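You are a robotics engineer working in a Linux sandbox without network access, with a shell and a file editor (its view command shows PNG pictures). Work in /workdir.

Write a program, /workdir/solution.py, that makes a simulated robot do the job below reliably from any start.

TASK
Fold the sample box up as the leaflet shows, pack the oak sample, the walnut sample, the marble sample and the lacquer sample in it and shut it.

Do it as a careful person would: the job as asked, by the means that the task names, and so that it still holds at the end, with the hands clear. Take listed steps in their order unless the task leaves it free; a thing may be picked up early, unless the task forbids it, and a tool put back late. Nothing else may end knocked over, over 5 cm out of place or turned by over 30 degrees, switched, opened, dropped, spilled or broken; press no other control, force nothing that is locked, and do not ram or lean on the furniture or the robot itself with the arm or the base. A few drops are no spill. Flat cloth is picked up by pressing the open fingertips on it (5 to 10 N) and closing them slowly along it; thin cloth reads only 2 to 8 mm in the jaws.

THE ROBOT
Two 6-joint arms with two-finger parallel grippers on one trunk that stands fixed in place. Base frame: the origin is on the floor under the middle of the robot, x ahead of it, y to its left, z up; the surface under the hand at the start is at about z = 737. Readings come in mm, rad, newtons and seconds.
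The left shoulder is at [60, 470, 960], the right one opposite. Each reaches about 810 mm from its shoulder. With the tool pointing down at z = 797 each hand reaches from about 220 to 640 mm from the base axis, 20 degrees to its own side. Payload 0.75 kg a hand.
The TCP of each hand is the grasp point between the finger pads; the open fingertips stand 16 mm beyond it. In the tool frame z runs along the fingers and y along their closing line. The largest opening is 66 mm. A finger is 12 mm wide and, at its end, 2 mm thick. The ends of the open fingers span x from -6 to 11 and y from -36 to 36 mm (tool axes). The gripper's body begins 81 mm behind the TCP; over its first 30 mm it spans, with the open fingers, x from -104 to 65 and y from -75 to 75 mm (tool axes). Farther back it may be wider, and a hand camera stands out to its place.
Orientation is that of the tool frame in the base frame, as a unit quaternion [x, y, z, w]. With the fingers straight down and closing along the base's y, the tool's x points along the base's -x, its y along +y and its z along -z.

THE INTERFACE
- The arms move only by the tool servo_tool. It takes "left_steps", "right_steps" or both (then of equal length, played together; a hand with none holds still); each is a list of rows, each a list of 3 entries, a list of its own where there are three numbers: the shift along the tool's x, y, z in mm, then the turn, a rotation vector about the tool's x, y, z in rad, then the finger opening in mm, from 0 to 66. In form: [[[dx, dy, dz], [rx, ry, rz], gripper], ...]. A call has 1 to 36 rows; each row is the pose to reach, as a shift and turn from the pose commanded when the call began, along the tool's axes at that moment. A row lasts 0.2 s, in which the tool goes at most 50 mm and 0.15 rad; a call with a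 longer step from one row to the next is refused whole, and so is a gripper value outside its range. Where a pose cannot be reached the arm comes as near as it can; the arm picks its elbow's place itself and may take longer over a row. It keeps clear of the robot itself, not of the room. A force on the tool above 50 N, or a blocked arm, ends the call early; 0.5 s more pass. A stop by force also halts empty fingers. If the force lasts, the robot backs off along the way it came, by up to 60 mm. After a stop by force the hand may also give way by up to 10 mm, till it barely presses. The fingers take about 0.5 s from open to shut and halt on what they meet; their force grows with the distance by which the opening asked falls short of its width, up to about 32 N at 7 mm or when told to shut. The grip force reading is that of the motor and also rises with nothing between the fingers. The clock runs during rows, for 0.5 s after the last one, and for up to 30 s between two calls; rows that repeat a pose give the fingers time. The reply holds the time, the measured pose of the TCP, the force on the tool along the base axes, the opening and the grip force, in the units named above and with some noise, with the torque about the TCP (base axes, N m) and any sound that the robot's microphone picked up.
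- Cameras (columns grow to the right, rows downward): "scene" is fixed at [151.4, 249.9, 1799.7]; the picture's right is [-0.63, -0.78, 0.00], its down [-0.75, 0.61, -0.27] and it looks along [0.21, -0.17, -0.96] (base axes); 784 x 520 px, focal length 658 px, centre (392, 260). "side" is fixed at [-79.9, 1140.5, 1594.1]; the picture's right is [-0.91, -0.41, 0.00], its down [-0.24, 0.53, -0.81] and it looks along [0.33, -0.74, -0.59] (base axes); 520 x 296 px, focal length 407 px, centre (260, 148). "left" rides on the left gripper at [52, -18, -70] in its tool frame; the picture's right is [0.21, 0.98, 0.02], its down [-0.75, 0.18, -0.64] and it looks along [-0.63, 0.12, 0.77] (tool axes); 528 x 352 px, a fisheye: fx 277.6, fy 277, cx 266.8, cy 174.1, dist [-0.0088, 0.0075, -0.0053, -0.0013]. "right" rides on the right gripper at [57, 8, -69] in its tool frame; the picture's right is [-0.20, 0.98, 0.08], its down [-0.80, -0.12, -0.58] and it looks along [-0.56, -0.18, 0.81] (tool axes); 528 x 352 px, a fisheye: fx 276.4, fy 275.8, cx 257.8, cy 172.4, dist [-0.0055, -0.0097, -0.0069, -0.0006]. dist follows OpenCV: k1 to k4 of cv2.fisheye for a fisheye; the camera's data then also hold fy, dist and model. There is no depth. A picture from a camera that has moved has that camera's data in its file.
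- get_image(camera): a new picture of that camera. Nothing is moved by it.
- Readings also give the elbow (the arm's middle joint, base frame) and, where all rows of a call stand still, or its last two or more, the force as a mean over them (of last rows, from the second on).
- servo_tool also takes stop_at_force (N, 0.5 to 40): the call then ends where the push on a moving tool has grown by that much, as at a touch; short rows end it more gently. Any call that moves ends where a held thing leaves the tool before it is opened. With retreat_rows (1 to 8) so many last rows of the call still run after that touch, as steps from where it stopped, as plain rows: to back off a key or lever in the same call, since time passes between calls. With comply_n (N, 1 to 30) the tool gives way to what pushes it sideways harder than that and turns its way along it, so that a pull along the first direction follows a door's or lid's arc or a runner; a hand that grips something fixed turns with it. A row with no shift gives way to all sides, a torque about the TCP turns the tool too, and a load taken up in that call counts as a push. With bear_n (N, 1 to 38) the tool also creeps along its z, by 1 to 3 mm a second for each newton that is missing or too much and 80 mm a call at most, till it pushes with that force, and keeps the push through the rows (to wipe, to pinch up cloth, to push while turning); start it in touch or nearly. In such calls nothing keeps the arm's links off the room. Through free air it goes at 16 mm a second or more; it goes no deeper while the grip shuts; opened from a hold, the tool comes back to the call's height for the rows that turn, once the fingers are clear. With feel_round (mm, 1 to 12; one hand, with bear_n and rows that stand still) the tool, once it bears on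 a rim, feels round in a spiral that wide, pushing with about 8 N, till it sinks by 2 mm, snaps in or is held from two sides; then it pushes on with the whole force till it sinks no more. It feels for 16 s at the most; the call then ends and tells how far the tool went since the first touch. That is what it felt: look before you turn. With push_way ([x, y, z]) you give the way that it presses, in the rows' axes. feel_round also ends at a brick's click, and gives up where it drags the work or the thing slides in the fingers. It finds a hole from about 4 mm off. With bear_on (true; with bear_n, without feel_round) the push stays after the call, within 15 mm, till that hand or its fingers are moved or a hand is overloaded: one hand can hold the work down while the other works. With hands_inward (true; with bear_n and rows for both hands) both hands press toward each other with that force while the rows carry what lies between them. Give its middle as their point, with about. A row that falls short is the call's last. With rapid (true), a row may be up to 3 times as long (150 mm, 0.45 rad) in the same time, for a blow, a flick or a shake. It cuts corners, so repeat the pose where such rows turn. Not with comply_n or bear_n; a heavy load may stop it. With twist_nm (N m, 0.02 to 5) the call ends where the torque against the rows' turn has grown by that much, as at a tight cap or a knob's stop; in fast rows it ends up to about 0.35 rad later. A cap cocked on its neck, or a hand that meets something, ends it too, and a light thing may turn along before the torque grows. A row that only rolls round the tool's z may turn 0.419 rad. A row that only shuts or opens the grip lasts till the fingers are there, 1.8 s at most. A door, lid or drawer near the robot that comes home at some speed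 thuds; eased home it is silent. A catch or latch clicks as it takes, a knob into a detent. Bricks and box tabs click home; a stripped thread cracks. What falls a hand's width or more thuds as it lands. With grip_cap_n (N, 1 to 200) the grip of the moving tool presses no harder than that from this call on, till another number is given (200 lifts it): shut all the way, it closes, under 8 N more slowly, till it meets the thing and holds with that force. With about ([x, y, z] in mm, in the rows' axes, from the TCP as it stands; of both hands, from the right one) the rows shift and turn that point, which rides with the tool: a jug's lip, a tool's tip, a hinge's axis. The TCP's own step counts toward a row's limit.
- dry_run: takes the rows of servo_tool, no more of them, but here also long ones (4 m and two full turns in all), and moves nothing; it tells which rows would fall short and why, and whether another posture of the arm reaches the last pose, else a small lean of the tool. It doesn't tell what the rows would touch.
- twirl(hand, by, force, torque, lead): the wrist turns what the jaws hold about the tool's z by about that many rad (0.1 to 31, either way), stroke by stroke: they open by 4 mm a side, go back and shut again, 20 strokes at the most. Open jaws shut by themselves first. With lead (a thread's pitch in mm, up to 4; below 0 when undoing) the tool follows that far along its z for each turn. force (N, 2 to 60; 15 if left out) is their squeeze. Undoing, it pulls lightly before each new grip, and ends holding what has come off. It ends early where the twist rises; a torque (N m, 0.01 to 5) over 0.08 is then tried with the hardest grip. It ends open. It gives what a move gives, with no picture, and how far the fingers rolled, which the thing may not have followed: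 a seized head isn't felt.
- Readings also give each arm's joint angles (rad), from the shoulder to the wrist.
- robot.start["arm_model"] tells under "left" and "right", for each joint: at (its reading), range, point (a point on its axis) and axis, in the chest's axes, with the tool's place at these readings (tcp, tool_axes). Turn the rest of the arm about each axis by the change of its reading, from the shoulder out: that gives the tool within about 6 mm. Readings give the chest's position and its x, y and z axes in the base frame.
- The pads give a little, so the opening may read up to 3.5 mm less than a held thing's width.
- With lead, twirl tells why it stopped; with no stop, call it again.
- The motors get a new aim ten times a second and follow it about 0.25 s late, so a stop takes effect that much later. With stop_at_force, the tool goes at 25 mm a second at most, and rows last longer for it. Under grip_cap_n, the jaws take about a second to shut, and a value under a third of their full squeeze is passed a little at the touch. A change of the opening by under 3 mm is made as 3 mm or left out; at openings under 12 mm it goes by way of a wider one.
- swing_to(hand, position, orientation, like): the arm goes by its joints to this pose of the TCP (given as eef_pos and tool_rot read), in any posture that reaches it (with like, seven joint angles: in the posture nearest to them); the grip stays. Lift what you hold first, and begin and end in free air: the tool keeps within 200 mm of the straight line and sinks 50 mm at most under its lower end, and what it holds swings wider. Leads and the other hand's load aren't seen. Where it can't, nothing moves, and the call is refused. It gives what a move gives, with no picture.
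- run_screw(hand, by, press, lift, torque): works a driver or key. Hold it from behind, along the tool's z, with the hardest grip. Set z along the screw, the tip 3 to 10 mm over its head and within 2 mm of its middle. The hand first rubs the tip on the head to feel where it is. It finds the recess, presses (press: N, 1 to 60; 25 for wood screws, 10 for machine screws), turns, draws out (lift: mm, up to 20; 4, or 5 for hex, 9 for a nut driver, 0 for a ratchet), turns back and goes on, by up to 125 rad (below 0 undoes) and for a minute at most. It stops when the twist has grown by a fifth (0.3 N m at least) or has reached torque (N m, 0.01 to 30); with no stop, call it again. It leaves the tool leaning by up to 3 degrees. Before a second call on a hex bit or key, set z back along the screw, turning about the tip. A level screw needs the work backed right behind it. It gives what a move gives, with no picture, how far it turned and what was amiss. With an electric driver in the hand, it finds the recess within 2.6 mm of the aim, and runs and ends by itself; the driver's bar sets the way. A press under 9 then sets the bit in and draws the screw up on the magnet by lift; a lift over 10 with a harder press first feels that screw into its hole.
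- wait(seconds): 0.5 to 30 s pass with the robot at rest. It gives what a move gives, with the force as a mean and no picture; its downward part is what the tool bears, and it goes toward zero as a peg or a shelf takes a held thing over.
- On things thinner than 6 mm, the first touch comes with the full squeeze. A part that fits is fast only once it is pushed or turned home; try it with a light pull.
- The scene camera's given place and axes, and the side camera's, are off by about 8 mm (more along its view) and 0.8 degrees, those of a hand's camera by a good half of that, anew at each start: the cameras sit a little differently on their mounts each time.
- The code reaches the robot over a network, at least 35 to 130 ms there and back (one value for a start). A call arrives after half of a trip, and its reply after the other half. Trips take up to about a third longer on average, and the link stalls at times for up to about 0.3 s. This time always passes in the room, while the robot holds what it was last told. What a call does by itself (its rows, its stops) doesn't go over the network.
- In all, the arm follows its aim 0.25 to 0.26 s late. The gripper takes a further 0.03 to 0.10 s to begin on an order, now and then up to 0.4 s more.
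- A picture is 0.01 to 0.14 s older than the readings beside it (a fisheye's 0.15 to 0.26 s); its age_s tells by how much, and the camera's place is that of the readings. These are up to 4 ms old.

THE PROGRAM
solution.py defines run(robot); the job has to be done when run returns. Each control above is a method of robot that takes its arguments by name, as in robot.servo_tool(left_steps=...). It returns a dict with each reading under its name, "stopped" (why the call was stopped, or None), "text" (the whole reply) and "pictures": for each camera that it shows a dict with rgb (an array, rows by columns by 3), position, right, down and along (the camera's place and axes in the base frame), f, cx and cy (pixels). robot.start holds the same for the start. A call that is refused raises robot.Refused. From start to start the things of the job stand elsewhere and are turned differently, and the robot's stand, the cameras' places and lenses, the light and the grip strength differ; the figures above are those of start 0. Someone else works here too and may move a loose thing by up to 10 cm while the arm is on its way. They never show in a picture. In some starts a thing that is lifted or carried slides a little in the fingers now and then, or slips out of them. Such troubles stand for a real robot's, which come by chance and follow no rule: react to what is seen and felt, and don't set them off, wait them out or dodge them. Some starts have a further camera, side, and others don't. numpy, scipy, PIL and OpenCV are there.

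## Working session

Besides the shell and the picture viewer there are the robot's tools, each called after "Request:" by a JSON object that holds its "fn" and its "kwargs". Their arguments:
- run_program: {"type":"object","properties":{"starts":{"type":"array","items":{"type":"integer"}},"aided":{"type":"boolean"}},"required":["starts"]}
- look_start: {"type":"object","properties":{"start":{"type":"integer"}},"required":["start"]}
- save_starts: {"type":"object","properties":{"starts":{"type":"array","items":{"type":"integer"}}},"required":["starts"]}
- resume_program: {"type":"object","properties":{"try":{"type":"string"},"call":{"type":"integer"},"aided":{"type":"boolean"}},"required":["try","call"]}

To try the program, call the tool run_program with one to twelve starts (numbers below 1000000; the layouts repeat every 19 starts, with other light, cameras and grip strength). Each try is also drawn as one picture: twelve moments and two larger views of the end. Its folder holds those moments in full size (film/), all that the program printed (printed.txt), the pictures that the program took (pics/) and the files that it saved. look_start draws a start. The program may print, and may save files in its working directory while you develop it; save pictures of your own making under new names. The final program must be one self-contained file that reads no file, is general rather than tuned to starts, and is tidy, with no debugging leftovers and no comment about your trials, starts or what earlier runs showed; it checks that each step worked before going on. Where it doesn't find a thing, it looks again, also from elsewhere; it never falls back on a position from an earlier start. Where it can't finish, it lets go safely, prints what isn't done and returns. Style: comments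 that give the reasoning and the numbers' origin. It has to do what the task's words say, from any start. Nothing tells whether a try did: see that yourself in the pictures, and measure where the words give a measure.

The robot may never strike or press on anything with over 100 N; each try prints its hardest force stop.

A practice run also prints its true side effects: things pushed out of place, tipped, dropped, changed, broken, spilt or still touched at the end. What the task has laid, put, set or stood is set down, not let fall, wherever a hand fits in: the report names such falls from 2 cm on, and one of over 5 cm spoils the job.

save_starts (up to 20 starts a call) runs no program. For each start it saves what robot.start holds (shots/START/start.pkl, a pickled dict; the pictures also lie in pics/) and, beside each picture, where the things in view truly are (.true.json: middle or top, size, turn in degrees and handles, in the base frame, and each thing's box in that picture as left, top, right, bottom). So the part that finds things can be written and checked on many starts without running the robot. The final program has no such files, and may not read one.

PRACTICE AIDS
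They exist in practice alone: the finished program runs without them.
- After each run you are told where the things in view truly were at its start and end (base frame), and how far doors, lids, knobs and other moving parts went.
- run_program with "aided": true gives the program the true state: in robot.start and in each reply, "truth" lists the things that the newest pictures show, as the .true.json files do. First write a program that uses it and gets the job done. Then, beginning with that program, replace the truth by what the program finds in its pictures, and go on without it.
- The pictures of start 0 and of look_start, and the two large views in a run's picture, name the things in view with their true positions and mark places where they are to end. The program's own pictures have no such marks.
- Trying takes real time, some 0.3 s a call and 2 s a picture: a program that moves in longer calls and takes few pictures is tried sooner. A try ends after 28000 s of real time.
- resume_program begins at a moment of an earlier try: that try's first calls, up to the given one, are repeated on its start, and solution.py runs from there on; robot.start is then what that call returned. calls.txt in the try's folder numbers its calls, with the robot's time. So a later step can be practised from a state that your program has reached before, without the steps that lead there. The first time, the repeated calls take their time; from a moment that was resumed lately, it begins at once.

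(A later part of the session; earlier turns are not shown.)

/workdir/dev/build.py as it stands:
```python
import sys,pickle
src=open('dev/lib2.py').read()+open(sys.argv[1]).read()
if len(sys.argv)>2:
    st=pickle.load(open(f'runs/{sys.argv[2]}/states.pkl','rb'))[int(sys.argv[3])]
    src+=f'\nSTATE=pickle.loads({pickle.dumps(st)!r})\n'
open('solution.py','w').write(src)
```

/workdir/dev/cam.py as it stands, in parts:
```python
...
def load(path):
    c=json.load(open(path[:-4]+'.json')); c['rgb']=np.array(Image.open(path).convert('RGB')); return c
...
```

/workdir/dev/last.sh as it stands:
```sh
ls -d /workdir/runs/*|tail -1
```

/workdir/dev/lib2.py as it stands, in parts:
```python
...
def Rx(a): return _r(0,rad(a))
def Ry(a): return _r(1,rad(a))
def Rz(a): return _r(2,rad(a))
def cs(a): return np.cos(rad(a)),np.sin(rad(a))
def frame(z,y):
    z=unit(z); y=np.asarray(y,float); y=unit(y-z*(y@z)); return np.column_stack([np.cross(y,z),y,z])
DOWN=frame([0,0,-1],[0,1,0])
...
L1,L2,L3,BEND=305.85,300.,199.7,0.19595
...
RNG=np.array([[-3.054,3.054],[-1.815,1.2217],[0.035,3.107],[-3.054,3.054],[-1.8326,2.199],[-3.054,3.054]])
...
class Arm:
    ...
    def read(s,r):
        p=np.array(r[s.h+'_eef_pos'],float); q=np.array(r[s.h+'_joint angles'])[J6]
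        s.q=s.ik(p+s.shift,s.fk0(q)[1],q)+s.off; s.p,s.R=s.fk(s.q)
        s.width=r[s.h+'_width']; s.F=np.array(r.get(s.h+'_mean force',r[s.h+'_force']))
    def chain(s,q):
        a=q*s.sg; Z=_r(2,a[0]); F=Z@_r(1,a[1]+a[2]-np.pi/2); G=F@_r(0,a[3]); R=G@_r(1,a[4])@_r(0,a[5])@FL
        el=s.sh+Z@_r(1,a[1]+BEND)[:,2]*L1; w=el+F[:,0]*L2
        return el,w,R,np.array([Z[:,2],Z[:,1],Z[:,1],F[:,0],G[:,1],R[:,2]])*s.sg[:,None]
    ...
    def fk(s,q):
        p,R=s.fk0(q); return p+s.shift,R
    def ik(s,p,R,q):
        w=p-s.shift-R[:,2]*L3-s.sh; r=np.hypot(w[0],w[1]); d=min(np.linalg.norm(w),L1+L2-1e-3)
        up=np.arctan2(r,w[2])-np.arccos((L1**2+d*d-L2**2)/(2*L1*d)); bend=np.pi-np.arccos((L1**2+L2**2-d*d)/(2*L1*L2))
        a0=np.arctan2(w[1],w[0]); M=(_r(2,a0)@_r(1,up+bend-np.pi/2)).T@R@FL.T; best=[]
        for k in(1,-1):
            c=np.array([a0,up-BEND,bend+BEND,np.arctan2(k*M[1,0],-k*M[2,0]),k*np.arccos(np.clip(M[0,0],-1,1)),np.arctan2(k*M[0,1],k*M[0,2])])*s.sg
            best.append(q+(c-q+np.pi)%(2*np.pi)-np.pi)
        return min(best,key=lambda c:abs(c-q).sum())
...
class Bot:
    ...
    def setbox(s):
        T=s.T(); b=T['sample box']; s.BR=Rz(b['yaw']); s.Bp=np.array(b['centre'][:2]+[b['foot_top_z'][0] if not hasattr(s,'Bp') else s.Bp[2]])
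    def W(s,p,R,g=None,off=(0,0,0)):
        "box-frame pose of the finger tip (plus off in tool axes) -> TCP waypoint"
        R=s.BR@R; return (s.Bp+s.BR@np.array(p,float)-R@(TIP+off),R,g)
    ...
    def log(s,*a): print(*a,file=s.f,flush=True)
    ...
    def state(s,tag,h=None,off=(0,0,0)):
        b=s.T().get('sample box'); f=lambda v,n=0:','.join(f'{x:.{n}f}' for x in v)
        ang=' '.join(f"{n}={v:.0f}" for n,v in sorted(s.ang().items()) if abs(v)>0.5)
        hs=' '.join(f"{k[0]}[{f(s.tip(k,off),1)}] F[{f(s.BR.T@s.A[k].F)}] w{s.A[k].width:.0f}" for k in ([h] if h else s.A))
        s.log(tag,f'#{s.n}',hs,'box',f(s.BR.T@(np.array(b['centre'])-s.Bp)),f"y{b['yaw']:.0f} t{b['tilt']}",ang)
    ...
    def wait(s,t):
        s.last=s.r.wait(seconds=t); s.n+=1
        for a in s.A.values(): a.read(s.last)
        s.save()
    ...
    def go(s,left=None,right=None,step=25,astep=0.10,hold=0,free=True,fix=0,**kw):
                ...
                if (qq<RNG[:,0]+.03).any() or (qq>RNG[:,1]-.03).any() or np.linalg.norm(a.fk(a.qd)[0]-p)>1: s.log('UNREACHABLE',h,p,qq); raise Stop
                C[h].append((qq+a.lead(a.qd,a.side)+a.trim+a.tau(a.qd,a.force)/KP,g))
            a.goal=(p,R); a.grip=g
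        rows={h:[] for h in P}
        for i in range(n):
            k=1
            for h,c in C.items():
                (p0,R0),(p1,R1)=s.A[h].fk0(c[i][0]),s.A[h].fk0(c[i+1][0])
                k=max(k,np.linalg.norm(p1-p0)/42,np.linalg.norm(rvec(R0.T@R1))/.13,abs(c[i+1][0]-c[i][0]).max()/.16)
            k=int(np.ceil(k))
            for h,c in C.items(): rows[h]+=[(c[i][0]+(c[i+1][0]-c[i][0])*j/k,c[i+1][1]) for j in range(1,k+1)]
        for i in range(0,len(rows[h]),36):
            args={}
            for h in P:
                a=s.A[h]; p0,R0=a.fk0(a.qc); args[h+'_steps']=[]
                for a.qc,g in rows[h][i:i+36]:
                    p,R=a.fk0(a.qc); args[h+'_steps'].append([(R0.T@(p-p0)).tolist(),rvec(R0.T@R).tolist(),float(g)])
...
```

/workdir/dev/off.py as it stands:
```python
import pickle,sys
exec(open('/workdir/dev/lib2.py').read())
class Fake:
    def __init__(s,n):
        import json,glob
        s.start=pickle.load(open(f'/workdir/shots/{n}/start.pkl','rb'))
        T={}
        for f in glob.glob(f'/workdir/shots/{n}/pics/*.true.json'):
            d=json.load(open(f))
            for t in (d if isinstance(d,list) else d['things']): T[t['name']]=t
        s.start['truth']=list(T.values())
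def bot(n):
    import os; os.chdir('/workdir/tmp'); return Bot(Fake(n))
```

Request:
{"fn": "run_program", "kwargs": {"starts": [4], "aided": true}}

```text
start 4: the program ran to its end; ended at 25 s after 14 calls; force stops 1, the hardest at 50 N; side effects: none; picture: runs/015_start4/film.png
truly, at the start (base frame, mm): sample box middle [411.0, 119.0, 733.0], turned 6.0 degrees; oak sample middle [558.0, -128.0, 740.0], turned 19.0 degrees; sample box inside top [411.0, 120.0, 734.0], turned 6.0 degrees; walnut sample middle [422.0, -217.0, 740.0], turned -43.0 degrees; marble sample middle [517.0, -280.0, 740.0], turned -156.0 degrees; lacquer sample middle [331.0, -157.0, 740.0], turned 121.0 degrees; sample box left front ear middle [309.0, -6.0, 733.0], turned to -0.0 degrees (shut 90.0, open 0.0); sample box left side middle [296.0, 105.0, 733.0], turned to 0.0 degrees (shut 90.0, open 0.0); sample box front wall middle [424.0, 8.0, 733.0], turned to -0.0 degrees (shut 90.0, open 0.0); sample box wall top middle [427.0, -19.0, 733.0], turned to -0.0 degrees (shut 90.0, open 0.0); sample box inner wall middle [430.0, -45.0, 733.0], turned to 0.0 degrees (shut 90.0, open 0.0); sample box left back ear middle [284.0, 215.0, 733.0], turned to 0.0 degrees (shut 90.0, open 0.0); sample box back wall middle [399.0, 229.0, 733.0], turned to -0.0 degrees (shut 90.0, open 0.0); sample box right front ear middle [539.0, 20.0, 733.0], turned to -0.0 degrees (shut 90.0, open 0.0); sample box right side middle [526.0, 132.0, 733.0], turned to 0.0 degrees (shut 90.0, open 0.0); sample box left lid wing middle [281.0, 325.0, 733.0], turned to 0.0 degrees (shut 90.0, open 0.0)
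truly, at the end (base frame, mm): sample box middle [408.0, 119.0, 733.0], turned 7.0 degrees; oak sample middle [558.0, -128.0, 740.0], turned 19.0 degrees; sample box inside top [407.0, 121.0, 734.0], turned 7.0 degrees; walnut sample middle [422.0, -217.0, 740.0], turned -43.0 degrees; marble sample middle [517.0, -280.0, 740.0], turned -156.0 degrees; lacquer sample middle [331.0, -157.0, 740.0], turned 121.0 degrees; sample box right side middle [520.0, 133.0, 744.0], turned to 27.4 degrees (shut 90.0, open 0.0); sample box right back ear middle [506.0, 242.0, 744.0], turned to 0.0 degrees (shut 90.0, open 0.0); sample box right front ear middle [533.0, 21.0, 744.0], turned to 0.0 degrees (shut 90.0, open 0.0); sample box back wall middle [394.0, 229.0, 733.0], turned to 0.5 degrees (shut 90.0, open 0.0); sample box front wall middle [421.0, 9.0, 733.0], turned to 0.0 degrees (shut 90.0, open 0.0); sample box wall top middle [424.0, -18.0, 733.0], turned to 0.0 degrees (shut 90.0, open 0.0); sample box inner wall middle [428.0, -45.0, 733.0], turned to 0.0 degrees (shut 90.0, open 0.0); sample box right lid wing middle [485.0, 350.0, 733.0], turned to 0.0 degrees (shut 90.0, open 0.0); sample box left side middle [293.0, 105.0, 733.0], turned to 0.0 degrees (shut 90.0, open 0.0); sample box lid middle [381.0, 334.0, 733.0], turned to -0.6 degrees (shut 90.0, open 0.0)
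truly, parts that move: sample box left front ear turns from 90 (shut) to 0 (open) degrees: -0 at the start, -0 to -0 on the way, 0 at the end; sample box left side turns from 90 (shut) to 0 (open) degrees: 0 at the start, 0 to 0 on the way, 0 at the end; sample box front wall turns from 90 (shut) to 0 (open) degrees: -0 at the start, -0 to 0.1 on the way, 0 at the end; sample box wall top turns from 90 (shut) to 0 (open) degrees: -0 at the start, -0 to -0 on the way, 0 at the end; sample box inner wall turns from 90 (shut) to 0 (open) degrees: 0 at the start, 0 to 0 on the way, 0 at the end; sample box left back ear turns from 90 (shut) to 0 (open) degrees: 0 at the start, 0 to 0 on the way, 0 at the end; sample box back wall turns from 90 (shut) to 0 (open) degrees: -0 at the start, -0 to 0.5 on the way, 0.5 at the end; sample box right front ear turns from 90 (shut) to 0 (open) degrees: -0 at the start, -0 to -0 on the way, 0 at the end
```

```bash
cd /workdir && cat $(dev/last.sh)/log.txt
```

```text
shut #8 l[82.1,0.5,2.4] F[12,-10,6] w58 box 1,-0,2 y7 t0 
t10 #9 l[81.1,2.1,2.8] F[13,-10,5] w56 box 0,1,2 y7 t0 RS=15
t30 #10 l[80.1,2.7,3.1] F[9,-8,7] w54 box -1,1,2 y7 t0 RS=39
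t50 #11 l[80.8,2.8,4.0] F[5,-2,17] w49 box -3,1,2 y7 t0 RS=60
open #12 l[80.5,0.9,4.4] F[-2,2,-3] w62 box -3,0,2 y7 t0 RS=27
again #13 l[70.9,1.2,8.1] F[13,-11,-5] w66 box 0,0,2 y7 t0 RS=27
!! 14 stops so far: 1, the hardest at 50 N
!! 14 stopped in row 2 (left hand): the force on the tool passed its limit at 50 N (the readings are from after the stop); the commanded pose is now the measured one
```

```bash
cd /workdir && python - <<'E'
s=open('dev/lib2.py').read()
s=s.replace("k=max(k,np.linalg.norm(p1-p0)/42,","k=max(k,np.linalg.norm(p1-p0)/(42 if free else 12),")
open('dev/lib2.py','w').write(s)
E
python dev/build.py dev/e10.py
```

```text
(no output)
```

Request:
{"fn": "run_program", "kwargs": {"starts": [4], "aided": true}}

```text
start 4: the program ran to its end; ended at 59 s after 27 calls; force stops 0; side effects: none; picture: runs/016_start4/film.png
truly, at the start (base frame, mm): sample box middle [411.0, 119.0, 733.0], turned 6.0 degrees; oak sample middle [558.0, -128.0, 740.0], turned 19.0 degrees; sample box inside top [411.0, 120.0, 734.0], turned 6.0 degrees; walnut sample middle [422.0, -217.0, 740.0], turned -43.0 degrees; marble sample middle [517.0, -280.0, 740.0], turned -156.0 degrees; lacquer sample middle [331.0, -157.0, 740.0], turned 121.0 degrees; sample box left front ear middle [309.0, -6.0, 733.0], turned to -0.0 degrees (shut 90.0, open 0.0); sample box left side middle [296.0, 105.0, 733.0], turned to 0.0 degrees (shut 90.0, open 0.0); sample box front wall middle [424.0, 8.0, 733.0], turned to -0.0 degrees (shut 90.0, open 0.0); sample box wall top middle [427.0, -19.0, 733.0], turned to -0.0 degrees (shut 90.0, open 0.0); sample box inner wall middle [430.0, -45.0, 733.0], turned to 0.0 degrees (shut 90.0, open 0.0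); sample box left back ear middle [284.0, 215.0, 733.0], turned to 0.0 degrees (shut 90.0, open 0.0); sample box back wall middle [399.0, 229.0, 733.0], turned to -0.0 degrees (shut 90.0, open 0.0); sample box right front ear middle [539.0, 20.0, 733.0], turned to -0.0 degrees (shut 90.0, open 0.0); sample box right side middle [526.0, 132.0, 733.0], turned to 0.0 degrees (shut 90.0, open 0.0); sample box left lid wing middle [281.0, 325.0, 733.0], turned to 0.0 degrees (shut 90.0, open 0.0)
truly, at the end (base frame, mm): sample box middle [370.0, 116.0, 733.0], turned 7.0 degrees; oak sample middle [558.0, -128.0, 740.0], turned 19.0 degrees; sample box inside top [370.0, 118.0, 734.0], turned 7.0 degrees; walnut sample middle [422.0, -217.0, 740.0], turned -43.0 degrees; marble sample middle [517.0, -280.0, 740.0], turned -156.0 degrees; lacquer sample middle [331.0, -157.0, 740.0], turned 121.0 degrees; sample box left side middle [255.0, 101.0, 733.0], turned to 0.1 degrees (shut 90.0, open 0.0); sample box left back ear middle [241.0, 210.0, 733.0], turned to 0.2 degrees (shut 90.0, open 0.0); sample box left front ear middle [270.0, -11.0, 733.0], turned to 0.3 degrees (shut 90.0, open 0.0); sample box back wall middle [355.0, 226.0, 733.0], turned to 0.0 degrees (shut 90.0, open 0.0); sample box front wall middle [384.0, 6.0, 733.0], turned to -0.0 degrees (shut 90.0, open 0.0); sample box wall top middle [388.0, -21.0, 733.0], turned to 0.0 degrees (shut 90.0, open 0.0); sample box inner wall middle [391.0, -48.0, 733.0], turned to 0.0 degrees (shut 90.0, open 0.0); sample box left lid wing middle [237.0, 320.0, 733.0], turned to 0.0 degrees (shut 90.0, open 0.0); sample box right side middle [482.0, 130.0, 744.0], turned to 28.1 degrees (shut 90.0, open 0.0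); sample box lid middle [342.0, 330.0, 733.0], turned to -0.0 degrees (shut 90.0, open 0.0)
truly, parts that move: sample box left front ear turns from 90 (shut) to 0 (open) degrees: -0 at the start, -0 to 0.3 on the way, 0.3 at the end; sample box left side turns from 90 (shut) to 0 (open) degrees: 0 at the start, 0 to 0.1 on the way, 0.1 at the end; sample box front wall turns from 90 (shut) to 0 (open) degrees: -0 at the start, -0 to 0.1 on the way, -0 at the end; sample box wall top turns from 90 (shut) to 0 (open) degrees: -0 at the start, -0 to -0 on the way, 0 at the end; sample box inner wall turns from 90 (shut) to 0 (open) degrees: 0 at the start, 0 to 0 on the way, 0 at the end; sample box left back ear turns from 90 (shut) to 0 (open) degrees: 0 at the start, 0 to 0.2 on the way, 0.2 at the end; sample box back wall turns from 90 (shut) to 0 (open) degrees: -0 at the start, -0 to 0.2 on the way, 0 at the end; sample box right front ear turns from 90 (shut) to 0 (open) degrees: -0 at the start, -0.1 to -0 on the way, -0.1 at the end
```

```bash
cd /workdir && cat $(dev/last.sh)/log.txt
```

```text
shut #8 l[82.9,2.1,2.3] F[13,-10,4] w56 box 1,-0,2 y7 t0 
t10 #9 l[81.9,3.3,2.9] F[14,-10,4] w56 box 0,0,2 y7 t0 RS=15
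t30 #10 l[80.5,3.9,3.2] F[8,-7,7] w54 box -2,0,2 y7 t0 RS=39
t50 #11 l[83.6,5.4,3.7] F[0,-1,12] w20 box -1,1,2 y7 t0 RS=19
open #12 l[81.2,3.7,3.9] F[-1,2,-4] w62 box -3,-1,2 y8 t0 RS=19
again #13 l[70.8,0.8,8.8] F[13,-12,-5] w66 box -7,-0,2 y9 t0 RS=19
shut #15 l[70.3,1.7,2.6] F[10,-8,7] w59 box -6,-1,2 y9 t0 RS=20
t10 #16 l[70.8,1.7,2.5] F[11,-10,6] w57 box -6,-1,2 y9 t0 RS=33
t20 #17 l[70.0,2.2,2.9] F[8,-9,8] w54 box -7,-0,2 y9 t0 RS=46
t30 #18 l[70.8,2.9,3.6] F[7,-8,6] w49 box -11,1,2 y9 t0 RS=56
t38 #19 l[71.0,3.9,3.8] F[6,-6,5] w44 box -20,3,2 y9 t0 RS=53
t45 #20 l[71.2,3.8,3.6] F[-1,3,22] w44 box -20,3,2 y9 t0 RS=60
now #21 l[91.0,-0.5,3.6] F[-1,3,22] w44 box 0,0,2 y9 t0 RS=60
open #22 l[88.7,0.0,4.0] F[9,-6,11] w43 box -2,0,2 y9 t0 RS=62
open #23 l[64.8,1.2,10.7] F[-9,9,3] w50 box -19,2,2 y8 t0 RS=28
later #24 l[64.8,1.2,10.7] F[-9,10,3] w50 box -19,2,2 y8 t0 RS=28
!! 27 left hand out of reach, approached as far as the arm can: row 3 (row 3: the arm would meet the robot's body; short by 15.0 mm and 0.0 rad)
```

```bash
cd /workdir && cat > dev/plan.py <<'E'
import itertools
def grip_R(az,lean=0,tilt=0,flip=1):
    "az: bearing of the working finger from the tool axis; tilt>0 leans the hand away from that finger; lean about the closing line"
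    return Rz(az)@Ry(-tilt)@Rx(-lean)@frame([0,0,-1],[flip,0,0])
def finger(b,p,az,lean=0,tilt=0,flip=1,w=66,g=None,which=1):
    "waypoint that puts the lowest corner of the working (which=1) or other (-1) fingertip at p"
    R=grip_R(az,lean,tilt,flip)
    return b.W(p,R,w if g is None else g,np.array([-6*np.sign(np.round(R[2,0],2)),which*flip*w/2,0]))
def balls(a,q,w):
    el,wr,R,_=a.chain(q)
    S=[(0,s*(w/2+y),h,r) for s in(1,-1) for y,h,r in((2,5,6),(5,20,12),(10,45,19),(12,75,26))]
    S+=[(0,y,107,27) for y in(-54,-20,20,54)]+[(0,0,145,40),(0,0,185,40),(0,0,216,40),(58,0,97,25),(-55,0,135,33),(-80,0,135,33)]
    S=np.array(S,float); P=wr+np.c_[S[:,:2],L3+16-S[:,2]]@R.T
    return np.r_[P,wr+np.outer(np.linspace(.17,1,6),el-wr)]+a.shift,np.r_[S[:,3],[40]*6]
def sweep(b,h,wps):
    "joint margin score (mm-like), balls along the path"
    a=b.A[h]; q=a.qd; m=99; B=[]
    for i,(p,R,g) in enumerate(wps):
        if i==0:
            q=a.ik(p,R,np.array([.8,.8,1,0,.3,0]))
            if abs(q[3])>1.9: q=a.ik(p,R,q*[1,1,1,0,-1,1]-np.sign(q[5])*np.array([0,0,0,0,0,np.pi]))
            q0=q
        q1=a.ik(p,R,q); jump=abs(q1-q)[3]; q=q1
        if np.linalg.norm(a.fk(q)[0]-p)>.5: return -99,None,q0
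        m=min(m,200*(min((q-RNG[:,0]).min(),(RNG[:,1]-q).min())-.05),200*(abs(q[4])-.15),40*(1.2-jump))
        P,r=balls(a,q,g); B.append((P,r))
        m=min(m,(np.hypot(np.maximum(P[:,0]-222,0),np.maximum(abs(P[:,2]-803)-30,0))-r).min()+10)
    return m,(np.concatenate([x[0] for x in B]),np.concatenate([x[1] for x in B])),q0
def gap(A,B):
    return (np.linalg.norm(A[0][:,None]-B[0][None],axis=2)-A[1][:,None]-B[1][None]).min()
def best(b,h,make,options,other=None,cap=25,cost=lambda *o:0):
    out=[]
    for o in options:
        m,B,q=sweep(b,h,make(*o))
        if B is not None and other is not None and m>-20: m=min(m,gap(B,other))
        out.append((min(m,cap)-cost(*o)-0.5*abs(q-b.A[h].qd)[3:].sum(),m,o,q))
    sc,m,o,q=max(out,key=lambda x:x[0]); b.log('plan',h,o,'margin',round(m,1),q)
    return o,q
def now(b,h): a=b.A[h]; return balls(a,a.q,a.width)
OTHER=dict(left='right',right='left')
def travel(b,h,wp,q,z=110,fix=0):
    "up, across by the joints, down"
    a=b.A[h]; zt=b.Bp[2]+z
    up=lambda p:np.array([p[0],p[1],max(p[2],zt)])
    qa=a.ik(up(a.goal[0]),a.goal[1],a.qd); qb=a.ik(up(wp[0]),wp[1],q); n=int(abs(qb-qa).max()/.1)+1
    mid=[]
    for i in range(1,n+1):
        p,R=a.fk(qa+(qb-qa)*i/n); mid.append((up(p),R,wp[2]))
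    b.go(**{h:[(up(a.goal[0]),None)]+mid+[wp]},astep=.13,step=30,fix=fix)
def hold(b,h,p,az=0,F=14,leans=(0,15,25,35,42,-15,-25,-35,-42),want=0):
    a=b.A[h]
    mk=lambda lean,flip,z=2:[finger(b,[p[0],p[1],z],az,lean,0,flip,which=0)]
    o,q=best(b,h,mk,list(itertools.product(leans,(1,-1))),now(b,OTHER[h]),cost=lambda l,f:abs(l-want)*.3)
    travel(b,h,mk(*o,10)[0],q,fix=1)
    a.force=np.array([0,0,-F]); b.go(**{h:mk(*o)},free=False); b.state('hold',h)
def release(b,h,z=30):
    a=b.A[h]; a.force=np.zeros(3); b.go(**{h:[(a.goal[0]+[0,0,z],None)]},free=False,step=10)
def flap_up(b,h,c,az,L,over,along=(0,)):
    "c: middle of the crease; az: outward bearing; L: flap length"
    a=b.A[h]; u=Rz(az)[:,0]; v=Rz(az)[:,1]
    def mk(s,lean,flip):
        P=lambda r,z,t=-6:finger(b,np.array([c[0],c[1],z])+u*r+v*s,az,lean,t,flip)
        r=L-8; co,si=cs(over)
        return [P(L+5,8),P(L+5,-1),P(L-4,-1),P(L-5,10),P(L-9,18),P(L*.6,L*.55),P(2,L*.6),P(r*co+1.5*si,1.5+r*si-1.5*co)]
    o,q=best(b,h,mk,list(itertools.product(along,(0,10,20,30,-10,-20,-30),(1,-1))),now(b,OTHER[h]),cost=lambda s,l,f:abs(l)*.1+along.index(s))
    w=mk(*o); st=lambda t:b.state(t,h,np.array([0,o[2]*33,0]))
    travel(b,h,w[0],q,fix=2)
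    a.force=np.array([0,0,-4.]); b.go(**{h:[w[1]]},free=False); st('down')
    b.go(**{h:[w[2]]},free=False,step=3); st('edge')
    a.force=np.zeros(3)
    for x in w[3:]: b.go(**{h:[x]},free=False,step=4); st('up')
    b.go(**{h:[w[6],w[5]]},step=8); st('back')
E
cat > dev/e11.py <<'E'
def main(b):
    b.go(left=[b.W([0,150,130],Rz(-60)@DOWN,66)])
    hold(b,'right',(0,-70),want=-35)
    flap_up(b,'left',(91.5,0),0,48,122,along=(0,20,40,60))
    flap_up(b,'left',(-91.5,0),180,48,122,along=(0,-20,-40,-60))
    b.wait(10); b.state('later')
E
sed -i "s#src=open('dev/lib2.py').read()+#src=open('dev/lib2.py').read()+open('dev/plan.py').read()+#" dev/build.py
cat >> dev/off.py <<'E'
exec(open('/workdir/dev/plan.py').read())
def dry(n,src,state=None):
    "kinematic rehearsal without the simulator"
    r=Fake(n)
    import os; os.chdir('/workdir/tmp'); b=Bot(r,state); b.log=print; b.state=lambda *a,**k:None; b.save=lambda:None
    def rd(a,_): a.q=a.qd.copy(); a.p,a.R=a.fk(a.q); a.width=a.grip
    Arm.read=rd
    f=lambda **k:dict(r.start,text='t:',stopped=None)
    r.servo_tool=r.wait=f; b.pic=lambda *a:None
    g=dict(globals()); exec(open(src).read(),g); g['main'](b); print('calls',b.n)
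if __name__=='__main__' and len(sys.argv)>2:
    dry(int(sys.argv[1]),'/workdir/'+sys.argv[2],pickle.load(open(f'/workdir/runs/{sys.argv[3]}/states.pkl','rb'))[int(sys.argv[4])] if len(sys.argv)>3 else None)
E
python dev/off.py 4 dev/e11.py; python dev/build.py dev/e11.py
```

```text
plan right (-35, 1) margin 29.9 [0.824 1.022 1.079 0.697 0.737 1.834]
plan left (0, 10, 1) margin 24.9 [ 0.565  1.031  0.907  0.218  1.185 -0.972]
plan left (0, 10, -1) margin -2.2 [ 1.063  0.664  1.654 -0.201  0.954 -0.267]
calls 22
```

```bash
cd /workdir && sed -i "s/(0,-70)/(10,-85)/" dev/e11.py && python dev/off.py 4 dev/e11.py; python dev/build.py dev/e11.py
```

```text
plan right (-35, 1) margin 31.3 [0.791 1.015 1.095 0.71  0.749 1.794]
plan left (0, 10, 1) margin 24.9 [ 0.565  1.031  0.907  0.218  1.185 -0.972]
plan left (0, 10, -1) margin -2.2 [ 1.063  0.664  1.654 -0.201  0.954 -0.267]
calls 22
```

Request:
{"fn": "run_program", "kwargs": {"starts": [4], "aided": true}}

```text
start 4: the program ran to its end; ended at 58 s after 27 calls; force stops 0; side effects: sample box is still touched; sample box front is still touched; picture: runs/017_start4/film.png
truly, at the start (base frame, mm): sample box middle [411.0, 119.0, 733.0], turned 6.0 degrees; oak sample middle [558.0, -128.0, 740.0], turned 19.0 degrees; sample box inside top [411.0, 120.0, 734.0], turned 6.0 degrees; walnut sample middle [422.0, -217.0, 740.0], turned -43.0 degrees; marble sample middle [517.0, -280.0, 740.0], turned -156.0 degrees; lacquer sample middle [331.0, -157.0, 740.0], turned 121.0 degrees; sample box left front ear middle [309.0, -6.0, 733.0], turned to -0.0 degrees (shut 90.0, open 0.0); sample box left side middle [296.0, 105.0, 733.0], turned to 0.0 degrees (shut 90.0, open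 0.0); sample box front wall middle [424.0, 8.0, 733.0], turned to -0.0 degrees (shut 90.0, open 0.0); sample box wall top middle [427.0, -19.0, 733.0], turned to -0.0 degrees (shut 90.0, open 0.0); sample box inner wall middle [430.0, -45.0, 733.0], turned to 0.0 degrees (shut 90.0, open 0.0); sample box left back ear middle [284.0, 215.0, 733.0], turned to 0.0 degrees (shut 90.0, open 0.0); sample box back wall middle [399.0, 229.0, 733.0], turned to -0.0 degrees (shut 90.0, open 0.0); sample box right front ear middle [539.0, 20.0, 733.0], turned to -0.0 degrees (shut 90.0, open 0.0); sample box right side middle [526.0, 132.0, 733.0], turned to 0.0 degrees (shut 90.0, open 0.0); sample box left lid wing middle [281.0, 325.0, 733.0], turned to 0.0 degrees (shut 90.0, open 0.0)
truly, at the end (base frame, mm): sample box middle [403.0, 124.0, 733.0], turned 11.0 degrees; oak sample middle [558.0, -128.0, 740.0], turned 19.0 degrees; sample box inside top [403.0, 125.0, 734.0], turned 11.0 degrees; walnut sample middle [422.0, -217.0, 740.0], turned -43.0 degrees; marble sample middle [517.0, -280.0, 740.0], turned -156.0 degrees; lacquer sample middle [331.0, -157.0, 740.0], turned 121.0 degrees; sample box front wall middle [424.0, 15.0, 733.0], turned to 0.0 degrees (shut 90.0, open 0.0); sample box wall top middle [429.0, -12.0, 733.0], turned to 0.0 degrees (shut 90.0, open 0.0); sample box left side middle [289.0, 102.0, 733.0], turned to -0.0 degrees (shut 90.0, open 0.0); sample box inner wall middle [434.0, -38.0, 733.0], turned to -0.0 degrees (shut 90.0, open 0.0); sample box right front ear middle [534.0, 34.0, 745.0], turned to 1.3 degrees (shut 90.0, open 0.0); sample box left back ear middle [269.0, 211.0, 733.0], turned to 0.1 degrees (shut 90.0, open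 0.0); sample box left front ear middle [311.0, -8.0, 733.0], turned to 1.3 degrees (shut 90.0, open 0.0); sample box right side middle [513.0, 145.0, 745.0], turned to 30.3 degrees (shut 90.0, open 0.0); sample box back wall middle [382.0, 233.0, 733.0], turned to -0.0 degrees (shut 90.0, open 0.0); sample box left lid wing middle [258.0, 320.0, 733.0], turned to 0.0 degrees (shut 90.0, open 0.0)
truly, parts that move: sample box left front ear turns from 90 (shut) to 0 (open) degrees: -0 at the start, -0 to 6.5 on the way, 1.3 at the end; sample box left side turns from 90 (shut) to 0 (open) degrees: 0 at the start, 0 to 0 on the way, -0 at the end; sample box front wall turns from 90 (shut) to 0 (open) degrees: -0 at the start, -0 to 6.9 on the way, 0 at the end; sample box wall top turns from 90 (shut) to 0 (open) degrees: -0 at the start, -0 to -0 on the way, 0 at the end; sample box inner wall turns from 90 (shut) to 0 (open) degrees: 0 at the start, 0 to 0 on the way, -0 at the end; sample box left back ear turns from 90 (shut) to 0 (open) degrees: 0 at the start, 0 to 0.1 on the way, 0.1 at the end; sample box back wall turns from 90 (shut) to 0 (open) degrees: -0 at the start, -1.6 to -0 on the way, -0 at the end; sample box right front ear turns from 90 (shut) to 0 (open) degrees: -0 at the start, -0 to 5.8 on the way, 1.3 at the end
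```

```bash
cd /workdir && cat $(dev/last.sh)/log.txt
```

```text
plan right (-35, 1) margin 31.3 [0.791 1.015 1.095 0.71  0.749 1.794]
hold #4 r[8.8,-80.2,4.0] F[-9,-7,17] w66 box 1,1,2 y7 t0 
plan left (0, 10, 1) margin 24.9 [ 0.565  1.031  0.907  0.218  1.185 -0.972]
down #8 l[145.8,-7.4,1.2] F[0,1,6] w66 box 1,1,2 y7 t0 
edge #9 l[140.0,-3.5,1.7] F[19,-12,-5] w66 box 1,1,2 y7 t0 
up #10 l[138.7,-2.2,8.5] F[13,-6,-7] w66 box 1,1,2 y7 t0 BW=-1 RS=7
up #11 l[136.3,-0.1,15.5] F[19,-11,-8] w66 box -1,2,6 y8 t3 BW=-2 FW=3 LFE=3 RFE=2 RS=11
up #12 l[131.7,4.9,23.8] F[21,-9,-9] w66 box -6,5,12 y9 t7 BW=-2 FW=7 LFE=6 RFE=6 RS=14
up #13 l[114.5,10.9,36.5] F[20,-3,-2] w66 box -8,6,2 y11 t0 LFE=1 RFE=1 RS=47
up #14 l[92.9,8.1,49.0] F[15,1,4] w66 box -8,6,2 y11 t0 LFE=1 RFE=1 RS=77
back #15 l[120.7,-7.1,28.4] F[-13,9,2] w66 box -8,6,2 y11 t0 LFE=1 RFE=1 RS=31
plan left (0, 10, -1) margin -2.2 [ 1.063  0.664  1.654 -0.201  0.954 -0.267]
down #19 l[-145.1,5.4,2.0] F[-1,5,6] w66 box -8,6,2 y11 t0 LFE=1 RFE=1 RS=30
edge #20 l[-144.1,4.9,1.9] F[-10,11,10] w66 box -7,6,2 y11 t0 LFE=1 RFE=1 RS=30
up #21 l[-136.0,4.4,11.8] F[0,-2,-6] w66 box -7,6,2 y11 t0 LFE=1 RFE=1 RS=30
up #22 l[-132.1,5.2,19.5] F[-1,-0,-7] w66 box -7,6,2 y11 t0 LFE=1 RFE=1 RS=30
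up #23 l[-122.0,4.9,28.7] F[-0,-1,-5] w66 box -7,6,2 y11 t0 LFE=1 RFE=1 RS=30
up #24 l[-94.9,3.8,32.0] F[-6,9,3] w66 box -7,6,2 y11 t0 LFE=1 RFE=1 RS=30
up #25 l[-73.7,4.4,39.8] F[-6,10,2] w66 box -7,6,2 y11 t0 LFE=1 RFE=1 RS=30
back #26 l[-121.7,5.0,28.7] F[5,-11,-4] w66 box -7,6,2 y11 t0 LFE=1 RFE=1 RS=30
later #27 l[-89.1,5.0,32.0] F[5,-10,-5] w66 r[6.3,-77.1,4.2] F[-8,-5,15] w66 box -7,6,2 y11 t0 LFE=1 RFE=1 RS=30
```

```bash
cd /workdir && cat >> dev/plan.py <<'E'
def ratchet(b,h,c,az,L,over,back=-15,top=52,d=10):
    a=b.A[h]; u=Rz(az)[:,0]; c=np.array([c[0],c[1],0.]); b.setbox()
    def mk(lean,flip): return [finger(b,c+[0,0,3],az,lean,t,flip,w,which=-1) for t,w in((0,66),(back,66),(0,50),(15,50),(30,50),(42,50),(top,45))]
    o,q=best(b,h,mk,list(itertools.product((0,10,20,30,-10,-20,-30),(1,-1))),now(b,OTHER[h]),cost=lambda l,f:abs(l)*.2)
    P=lambda r,z,t,w,g=None:finger(b,c+u*r+[0,0,z],az,o[0],t,o[1],w,g,-1)
    go=lambda *w,**k:b.go(**{h:list(w)},**k)
    off=lambda:np.array([0,-o[1]*a.width/2,0]); st=lambda t:b.state(t,h,off())
    travel(b,h,P(-d,8,-2.7,66),q,fix=2)
    a.force=np.array([0,0,-14]); go(P(-d,2,-2.7,66),free=False,hold=1)
    go(P(-d,2,-2.7,L+d,0),free=False,hold=6,grip_cap_n=7); st('shut'); w=a.width
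    go(P(-d,2,10,w,0),free=False,astep=.06)
    a.force=np.array([0,0,-5]); go(P(-d,2,25,w-2,0),P(-d,2,38,w-4,0),free=False,astep=.08); st('t1')
    a.force=np.zeros(3); go(P(-d,4,38,w-4,66),P(-d,6,15,66),free=False); st('open')
    for k in range(3):
        b.setbox()
        go(P(-8,7,back,66),P(-8,5,back,66)); st('again')
        go(P(-3,5,back,40,0),free=False,hold=5,step=4); st('shut'); w=a.width
        if w<10: break
        go(*[P(-3,4,t,w,0) for t in np.linspace(back,top,6)],free=False,astep=.08); st('t2')
        if a.width<10: break
        go(P(-5,6,top,w,66),P(-8,7,25,66),free=False); st('open')
    b.setbox()
    Q=lambda t,g:P(-9*cs(t)[1],1.5+9*cs(t)[0],t,0,g)
    for t in over:
        go(*[Q(x,0) for x in np.linspace(10,t,4)],free=False); st('pinch')
        go(Q(0,0),Q(0,40),hold=2); st('let')
    go(P(0,70,0,0,40))
E
cat > dev/e12.py <<'E'
def main(b):
    b.go(right=[([420,-200,950],DOWN,66)])
    ratchet(b,'left',(91.5,0),0,48,(20,35))
    ratchet(b,'left',(-91.5,0),180,48,(30,45))
    b.wait(10); b.state('later')
E
python dev/off.py 4 dev/e12.py; python dev/build.py dev/e12.py
```

```text
plan left (20, 1) margin -11.7 [ 0.522  0.942  1.146  0.369  0.877 -1.156]
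plan left (0, -1) margin -17.0 [ 1.013  0.618  1.772  0.     0.751 -0.453]
calls 28
```

Request:
{"fn": "run_program", "kwargs": {"starts": [4], "aided": true}}

```text
start 4: the program ran to its end; ended at 100 s after 34 calls; force stops 0; side effects: none; picture: runs/018_start4/film.png
truly, at the start (base frame, mm): sample box middle [411.0, 119.0, 733.0], turned 6.0 degrees; oak sample middle [558.0, -128.0, 740.0], turned 19.0 degrees; sample box inside top [411.0, 120.0, 734.0], turned 6.0 degrees; walnut sample middle [422.0, -217.0, 740.0], turned -43.0 degrees; marble sample middle [517.0, -280.0, 740.0], turned -156.0 degrees; lacquer sample middle [331.0, -157.0, 740.0], turned 121.0 degrees; sample box left front ear middle [309.0, -6.0, 733.0], turned to -0.0 degrees (shut 90.0, open 0.0); sample box left side middle [296.0, 105.0, 733.0], turned to 0.0 degrees (shut 90.0, open 0.0); sample box front wall middle [424.0, 8.0, 733.0], turned to -0.0 degrees (shut 90.0, open 0.0); sample box wall top middle [427.0, -19.0, 733.0], turned to -0.0 degrees (shut 90.0, open 0.0); sample box inner wall middle [430.0, -45.0, 733.0], turned to 0.0 degrees (shut 90.0, open 0.0); sample box left back ear middle [284.0, 215.0, 733.0], turned to 0.0 degrees (shut 90.0, open 0.0); sample box back wall middle [399.0, 229.0, 733.0], turned to -0.0 degrees (shut 90.0, open 0.0); sample box right front ear middle [539.0, 20.0, 733.0], turned to -0.0 degrees (shut 90.0, open 0.0); sample box right side middle [526.0, 132.0, 733.0], turned to 0.0 degrees (shut 90.0, open 0.0); sample box left lid wing middle [281.0, 325.0, 733.0], turned to 0.0 degrees (shut 90.0, open 0.0)
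truly, at the end (base frame, mm): sample box middle [432.0, 118.0, 733.0], turned 10.0 degrees; oak sample middle [558.0, -128.0, 740.0], turned 19.0 degrees; sample box inside top [432.0, 120.0, 734.0], turned 10.0 degrees; walnut sample middle [422.0, -217.0, 740.0], turned -43.0 degrees; marble sample middle [517.0, -280.0, 740.0], turned -156.0 degrees; lacquer sample middle [331.0, -157.0, 740.0], turned 121.0 degrees; sample box left side middle [318.0, 98.0, 735.0], turned to 4.7 degrees (shut 90.0, open 0.0); sample box left back ear middle [299.0, 207.0, 735.0], turned to 0.0 degrees (shut 90.0, open 0.0); sample box left front ear middle [338.0, -12.0, 735.0], turned to 0.0 degrees (shut 90.0, open 0.0); sample box front wall middle [451.0, 9.0, 733.0], turned to 0.0 degrees (shut 90.0, open 0.0); sample box back wall middle [413.0, 227.0, 733.0], turned to -0.0 degrees (shut 90.0, open 0.0); sample box wall top middle [456.0, -18.0, 733.0], turned to 0.0 degrees (shut 90.0, open 0.0); sample box inner wall middle [460.0, -44.0, 733.0], turned to 0.0 degrees (shut 90.0, open 0.0); sample box right side middle [545.0, 138.0, 737.0], turned to 10.8 degrees (shut 90.0, open 0.0); sample box left lid wing middle [290.0, 316.0, 733.0], turned to 0.2 degrees (shut 90.0, open 0.0); sample box right back ear middle [526.0, 247.0, 737.0], turned to 0.0 degrees (shut 90.0, open 0.0)
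truly, parts that move: sample box left front ear turns from 90 (shut) to 0 (open) degrees: -0 at the start, -0 to -0 on the way, 0 at the end; sample box left side turns from 90 (shut) to 0 (open) degrees: 0 at the start, 0 to 14.6 on the way, 4.7 at the end; sample box front wall turns from 90 (shut) to 0 (open) degrees: -0 at the start, -0 to -0 on the way, 0 at the end; sample box wall top turns from 90 (shut) to 0 (open) degrees: -0 at the start, -0 to -0 on the way, 0 at the end; sample box inner wall turns from 90 (shut) to 0 (open) degrees: 0 at the start, 0 to 0 on the way, 0 at the end; sample box left back ear turns from 90 (shut) to 0 (open) degrees: 0 at the start, 0 to 0 on the way, 0 at the end; sample box back wall turns from 90 (shut) to 0 (open) degrees: -0 at the start, -0 to -0 on the way, -0 at the end; sample box right front ear turns from 90 (shut) to 0 (open) degrees: -0 at the start, -0 to -0 on the way, -0 at the end
```

```bash
cd /workdir && cat $(dev/last.sh)/log.txt
```

```text
plan left (20, 1) margin -11.7 [ 0.522  0.942  1.146  0.369  0.877 -1.156]
shut #6 l[84.5,-4.4,5.5] F[9,-4,4] w54 box 0,0,2 y7 t0 
t1 #8 l[96.6,-3.2,14.7] F[3,-3,-4] w4 box 2,-1,2 y8 t0 RS=10
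open #9 l[80.9,-6.1,7.6] F[-7,6,3] w66 box -5,-1,2 y7 t0 RS=10
again #10 l[88.7,-8.7,19.0] F[-20,16,17] w64 box 0,0,2 y7 t0 RS=10
shut #11 l[96.0,-6.5,12.2] F[15,-8,-1] w34 box -7,2,2 y6 t0 RS=10
t2 #12 l[96.2,-3.0,11.1] F[1,-1,3] w0 box -12,-1,2 y6 t0 RS=12
pinch #13 l[86.7,-4.2,5.9] F[9,-7,-6] w0 box -3,1,2 y6 t0 RS=11
let #14 l[70.3,-5.5,8.1] F[-9,7,4] w40 box 9,-2,2 y7 t0 RS=10
pinch #15 l[84.5,-3.0,6.3] F[1,1,3] w0 box 8,-2,2 y8 t0 RS=11
let #16 l[70.6,-6.0,10.1] F[-9,6,3] w40 box 8,-3,2 y8 t0 RS=11
plan left (0, -1) margin -17.0 [ 1.043  0.628  1.752  0.     0.762 -0.389]
shut #22 l[-82.7,2.0,1.8] F[-4,8,17] w56 box -0,-1,2 y8 t0 RS=11
t1 #24 l[-86.0,0.5,3.3] F[-7,8,4] w39 box 1,-3,2 y8 t0 LS=6 RS=11
open #25 l[-82.2,0.4,6.8] F[6,-11,-5] w66 box 10,-5,2 y8 t0 LS=6 RS=11
again #26 l[-86.0,0.5,15.8] F[-7,15,28] w66 box 0,0,2 y8 t0 LS=6 RS=11
shut #27 l[-86.4,-8.7,18.2] F[-1,2,1] w36 box 13,0,2 y10 t0 LS=6 RS=11
t2 #28 l[-96.6,0.7,15.6] F[-9,10,4] w0 box 20,5,2 y10 t0 LS=5 RS=11
pinch #29 l[-82.5,-0.6,7.8] F[-7,8,5] w0 box 0,0,2 y10 t0 LS=5 RS=11
let #30 l[-67.9,-0.5,9.0] F[6,-10,-5] w40 box 0,0,2 y10 t0 LS=5 RS=11
pinch #31 l[-82.9,0.2,7.3] F[-11,11,5] w0 box 0,0,2 y10 t0 LS=5 RS=11
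let #32 l[-70.3,-0.1,10.2] F[6,-10,-5] w40 box 0,0,2 y10 t0 LS=5 RS=11
later #34 l[-91.8,-0.7,71.0] F[-0,-0,-6] w40 r[-65.8,-313.1,200.4] F[-9,-4,-1] w66 box 0,0,2 y10 t0 LS=5 RS=11
```

```bash
cd /workdir && python - <<'E'
s=open('dev/plan.py').read()
s=s[:s.index('def ratchet')]+'''def ratchet(b,h,c,az,L,over,top=50,d=10,leans=(0,)):
    a=b.A[h]; u=Rz(az)[:,0]; c=np.array([c[0],c[1],0.]); b.setbox(); back=-2.7
    def mk(lean,flip): return [finger(b,c+[0,0,3],az,lean,t,flip,w,which=-1) for t,w in((0,66),(back,66),(0,50),(15,50),(30,50),(42,50),(top,45))]
    o,q=best(b,h,mk,list(itertools.product(leans,(1,-1))),now(b,OTHER[h]),cost=lambda l,f:abs(l)*.2)
    P=lambda r,z,t,w,g=None:finger(b,c+u*r+[0,0,z],az,o[0],t,o[1],w,g,-1)
    go=lambda *w,**k:b.go(**{h:list(w)},**k)
    off=lambda:np.array([0,-o[1]*a.width/2,0]); st=lambda t:b.state(t,h,off())
    travel(b,h,P(-d,8,-2.7,66),q)
    for k in range(5):
        b.setbox(); go(P(-d,8,-2.7,66),fix=2)
        a.force=np.array([0,0,-14]); go(P(-d,2,-2.7,66),free=False,hold=1)
        go(P(-d,2,-2.7,L+d,0),free=False,hold=6,grip_cap_n=8); st('shut'); w=a.width
        if w<10: break
        go(*[P(-d,2,t,w-t/10,0) for t in np.linspace(5,top,5)],free=False,astep=.08); st('t1')
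        if a.width<10: break
        a.force=np.zeros(3); go(P(-d,4,top,w-4,66),P(-d,8,15,66),free=False); st('open')
    a.force=np.zeros(3); b.setbox()
    Q=lambda t,g:P(-9*cs(t)[1],1.5+9*cs(t)[0],t,0,g)
    for t,T in over:
        go(*[Q(x,0) for x in np.linspace(10,t,4)],free=False); st('pinch')
        if T: b.wait(T)
        go(Q(0,0),Q(0,66),hold=2); st('let')
    go(P(0,70,0,0,66))
'''
open('dev/plan.py','w').write(s)
E
cat > dev/e12.py <<'E'
def main(b):
    b.go(right=[([420,-200,950],DOWN,66)])
    ratchet(b,'left',(91.5,0),0,48,((20,0),(20,10),(45,0),(45,10)))
    b.wait(10); b.state('later')
E
python dev/off.py 4 dev/e12.py; python dev/build.py dev/e12.py
```

```text
plan left (0, 1) margin 2.8 [ 0.618  1.107  0.771  0.     1.264 -0.849]
calls 17
```

Request:
{"fn": "run_program", "kwargs": {"starts": [4], "aided": true}}

```text
start 4: the program ran to its end; ended at 134 s after 44 calls; force stops 0; side effects: none; picture: runs/019_start4/film.png
truly, at the start (base frame, mm): sample box middle [411.0, 119.0, 733.0], turned 6.0 degrees; oak sample middle [558.0, -128.0, 740.0], turned 19.0 degrees; sample box inside top [411.0, 120.0, 734.0], turned 6.0 degrees; walnut sample middle [422.0, -217.0, 740.0], turned -43.0 degrees; marble sample middle [517.0, -280.0, 740.0], turned -156.0 degrees; lacquer sample middle [331.0, -157.0, 740.0], turned 121.0 degrees; sample box left front ear middle [309.0, -6.0, 733.0], turned to -0.0 degrees (shut 90.0, open 0.0); sample box left side middle [296.0, 105.0, 733.0], turned to 0.0 degrees (shut 90.0, open 0.0); sample box front wall middle [424.0, 8.0, 733.0], turned to -0.0 degrees (shut 90.0, open 0.0); sample box wall top middle [427.0, -19.0, 733.0], turned to -0.0 degrees (shut 90.0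, open 0.0); sample box inner wall middle [430.0, -45.0, 733.0], turned to 0.0 degrees (shut 90.0, open 0.0); sample box left back ear middle [284.0, 215.0, 733.0], turned to 0.0 degrees (shut 90.0, open 0.0); sample box back wall middle [399.0, 229.0, 733.0], turned to -0.0 degrees (shut 90.0, open 0.0); sample box right front ear middle [539.0, 20.0, 733.0], turned to -0.0 degrees (shut 90.0, open 0.0); sample box right side middle [526.0, 132.0, 733.0], turned to 0.0 degrees (shut 90.0, open 0.0); sample box left lid wing middle [281.0, 325.0, 733.0], turned to 0.0 degrees (shut 90.0, open 0.0)
truly, at the end (base frame, mm): sample box middle [338.0, 99.0, 733.0], turned 3.0 degrees; oak sample middle [558.0, -128.0, 740.0], turned 19.0 degrees; sample box inside top [337.0, 101.0, 734.0], turned 3.0 degrees; walnut sample middle [422.0, -217.0, 740.0], turned -43.0 degrees; marble sample middle [517.0, -280.0, 740.0], turned -156.0 degrees; lacquer sample middle [331.0, -157.0, 740.0], turned 121.0 degrees; sample box right side middle [446.0, 105.0, 750.0], turned to 46.3 degrees (shut 90.0, open 0.0); sample box right back ear middle [440.0, 215.0, 750.0], turned to 0.0 degrees (shut 90.0, open 0.0); sample box right front ear middle [451.0, -8.0, 750.0], turned to -0.0 degrees (shut 90.0, open 0.0); sample box back wall middle [332.0, 210.0, 733.0], turned to -0.0 degrees (shut 90.0, open 0.0); sample box front wall middle [343.0, -11.0, 733.0], turned to 0.0 degrees (shut 90.0, open 0.0); sample box wall top middle [344.0, -39.0, 733.0], turned to -0.0 degrees (shut 90.0, open 0.0); sample box right lid wing middle [432.0, 324.0, 733.0], turned to 0.3 degrees (shut 90.0, open 0.0); sample box inner wall middle [346.0, -65.0, 733.0], turned to 0.0 degrees (shut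 90.0, open 0.0); sample box left side middle [222.0, 94.0, 733.0], turned to 0.1 degrees (shut 90.0, open 0.0); sample box lid middle [327.0, 315.0, 733.0], turned to 0.0 degrees (shut 90.0, open 0.0)
truly, parts that move: sample box left front ear turns from 90 (shut) to 0 (open) degrees: -0 at the start, -0 to -0 on the way, -0 at the end; sample box left side turns from 90 (shut) to 0 (open) degrees: 0 at the start, 0 to 0.1 on the way, 0.1 at the end; sample box front wall turns from 90 (shut) to 0 (open) degrees: -0 at the start, -0 to 0.1 on the way, 0 at the end; sample box wall top turns from 90 (shut) to 0 (open) degrees: -0 at the start, -0 to -0 on the way, -0 at the end; sample box inner wall turns from 90 (shut) to 0 (open) degrees: 0 at the start, 0 to 0 on the way, 0 at the end; sample box left back ear turns from 90 (shut) to 0 (open) degrees: 0 at the start, 0 to 0 on the way, 0 at the end; sample box back wall turns from 90 (shut) to 0 (open) degrees: -0 at the start, -0 to -0 on the way, -0 at the end; sample box right front ear turns from 90 (shut) to 0 (open) degrees: -0 at the start, -0 to -0 on the way, -0 at the end
```

```bash
cd /workdir && cat $(dev/last.sh)/log.txt
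```

```text
plan left (0, 1) margin 2.8 [ 0.618  1.107  0.771  0.     1.264 -0.849]
shut #7 l[85.4,-0.0,2.4] F[11,-9,4] w49 box -4,0,2 y6 t0 
t1 #8 l[82.1,1.6,4.1] F[0,1,18] w44 box -10,1,2 y7 t0 RS=52
open #9 l[80.9,-0.9,6.8] F[-9,11,3] w66 box -12,-1,2 y6 t0 RS=22
shut #14 l[88.4,2.1,2.3] F[11,-9,3] w44 box -1,0,2 y6 t0 RS=23
t1 #15 l[81.0,3.4,3.9] F[-0,3,18] w39 box -10,1,2 y7 t0 RS=76
open #16 l[81.0,0.8,9.5] F[-9,10,2] w66 box -13,-2,2 y6 t0 RS=36
shut #20 l[88.8,1.3,2.4] F[10,-9,4] w39 box 2,1,2 y6 t0 RS=36
t1 #21 l[84.0,3.9,3.7] F[-1,4,19] w32 box -6,3,2 y6 t0 RS=92
open #22 l[81.9,1.2,7.5] F[-8,9,2] w66 box -11,1,2 y5 t0 RS=47
shut #25 l[90.7,0.5,2.4] F[7,-5,4] w35 box 4,-1,2 y6 t0 RS=47
t1 #26 l[86.0,3.2,3.3] F[1,-2,16] w21 box -3,2,2 y5 t0 RS=109
open #27 l[82.1,0.6,6.9] F[-7,8,2] w66 box -10,-0,2 y5 t0 RS=54
shut #30 l[89.9,0.8,2.3] F[8,-8,4] w36 box 2,-1,2 y5 t0 RS=54
t1 #31 l[88.0,3.1,3.1] F[3,-1,16] w19 box -1,1,2 y5 t0 RS=111
open #32 l[83.5,-0.1,6.7] F[-8,9,3] w66 box -9,-2,2 y4 t0 RS=59
pinch #33 l[76.4,-1.0,6.6] F[6,-7,-0] w30 box -16,-1,2 y3 t0 RS=63
let #34 l[58.5,-1.8,10.9] F[-9,9,3] w66 box -16,-2,2 y3 t0 RS=53
pinch #35 l[72.6,0.3,5.1] F[7,-9,-4] w36 box -19,-2,2 y3 t0 RS=53
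let #37 l[59.2,-0.9,11.7] F[-9,9,3] w66 box -18,-4,2 y3 t0 RS=50
pinch #38 l[76.4,-3.3,5.6] F[-2,1,15] w37 box -16,-9,2 y3 t0 RS=75
let #39 l[59.1,0.2,11.2] F[-9,9,3] w66 box -19,-7,2 y3 t0 RS=46
pinch #40 l[75.5,-2.9,5.4] F[-2,0,16] w37 box -16,-11,2 y3 t0 RS=73
let #42 l[58.2,0.0,9.4] F[-9,9,3] w66 box -19,-10,2 y3 t0 RS=46
later #44 l[92.2,-0.4,70.3] F[0,-0,-6] w66 r[43.9,-315.0,200.3] F[-8,-5,-1] w66 box -19,-10,2 y3 t0 RS=46
```

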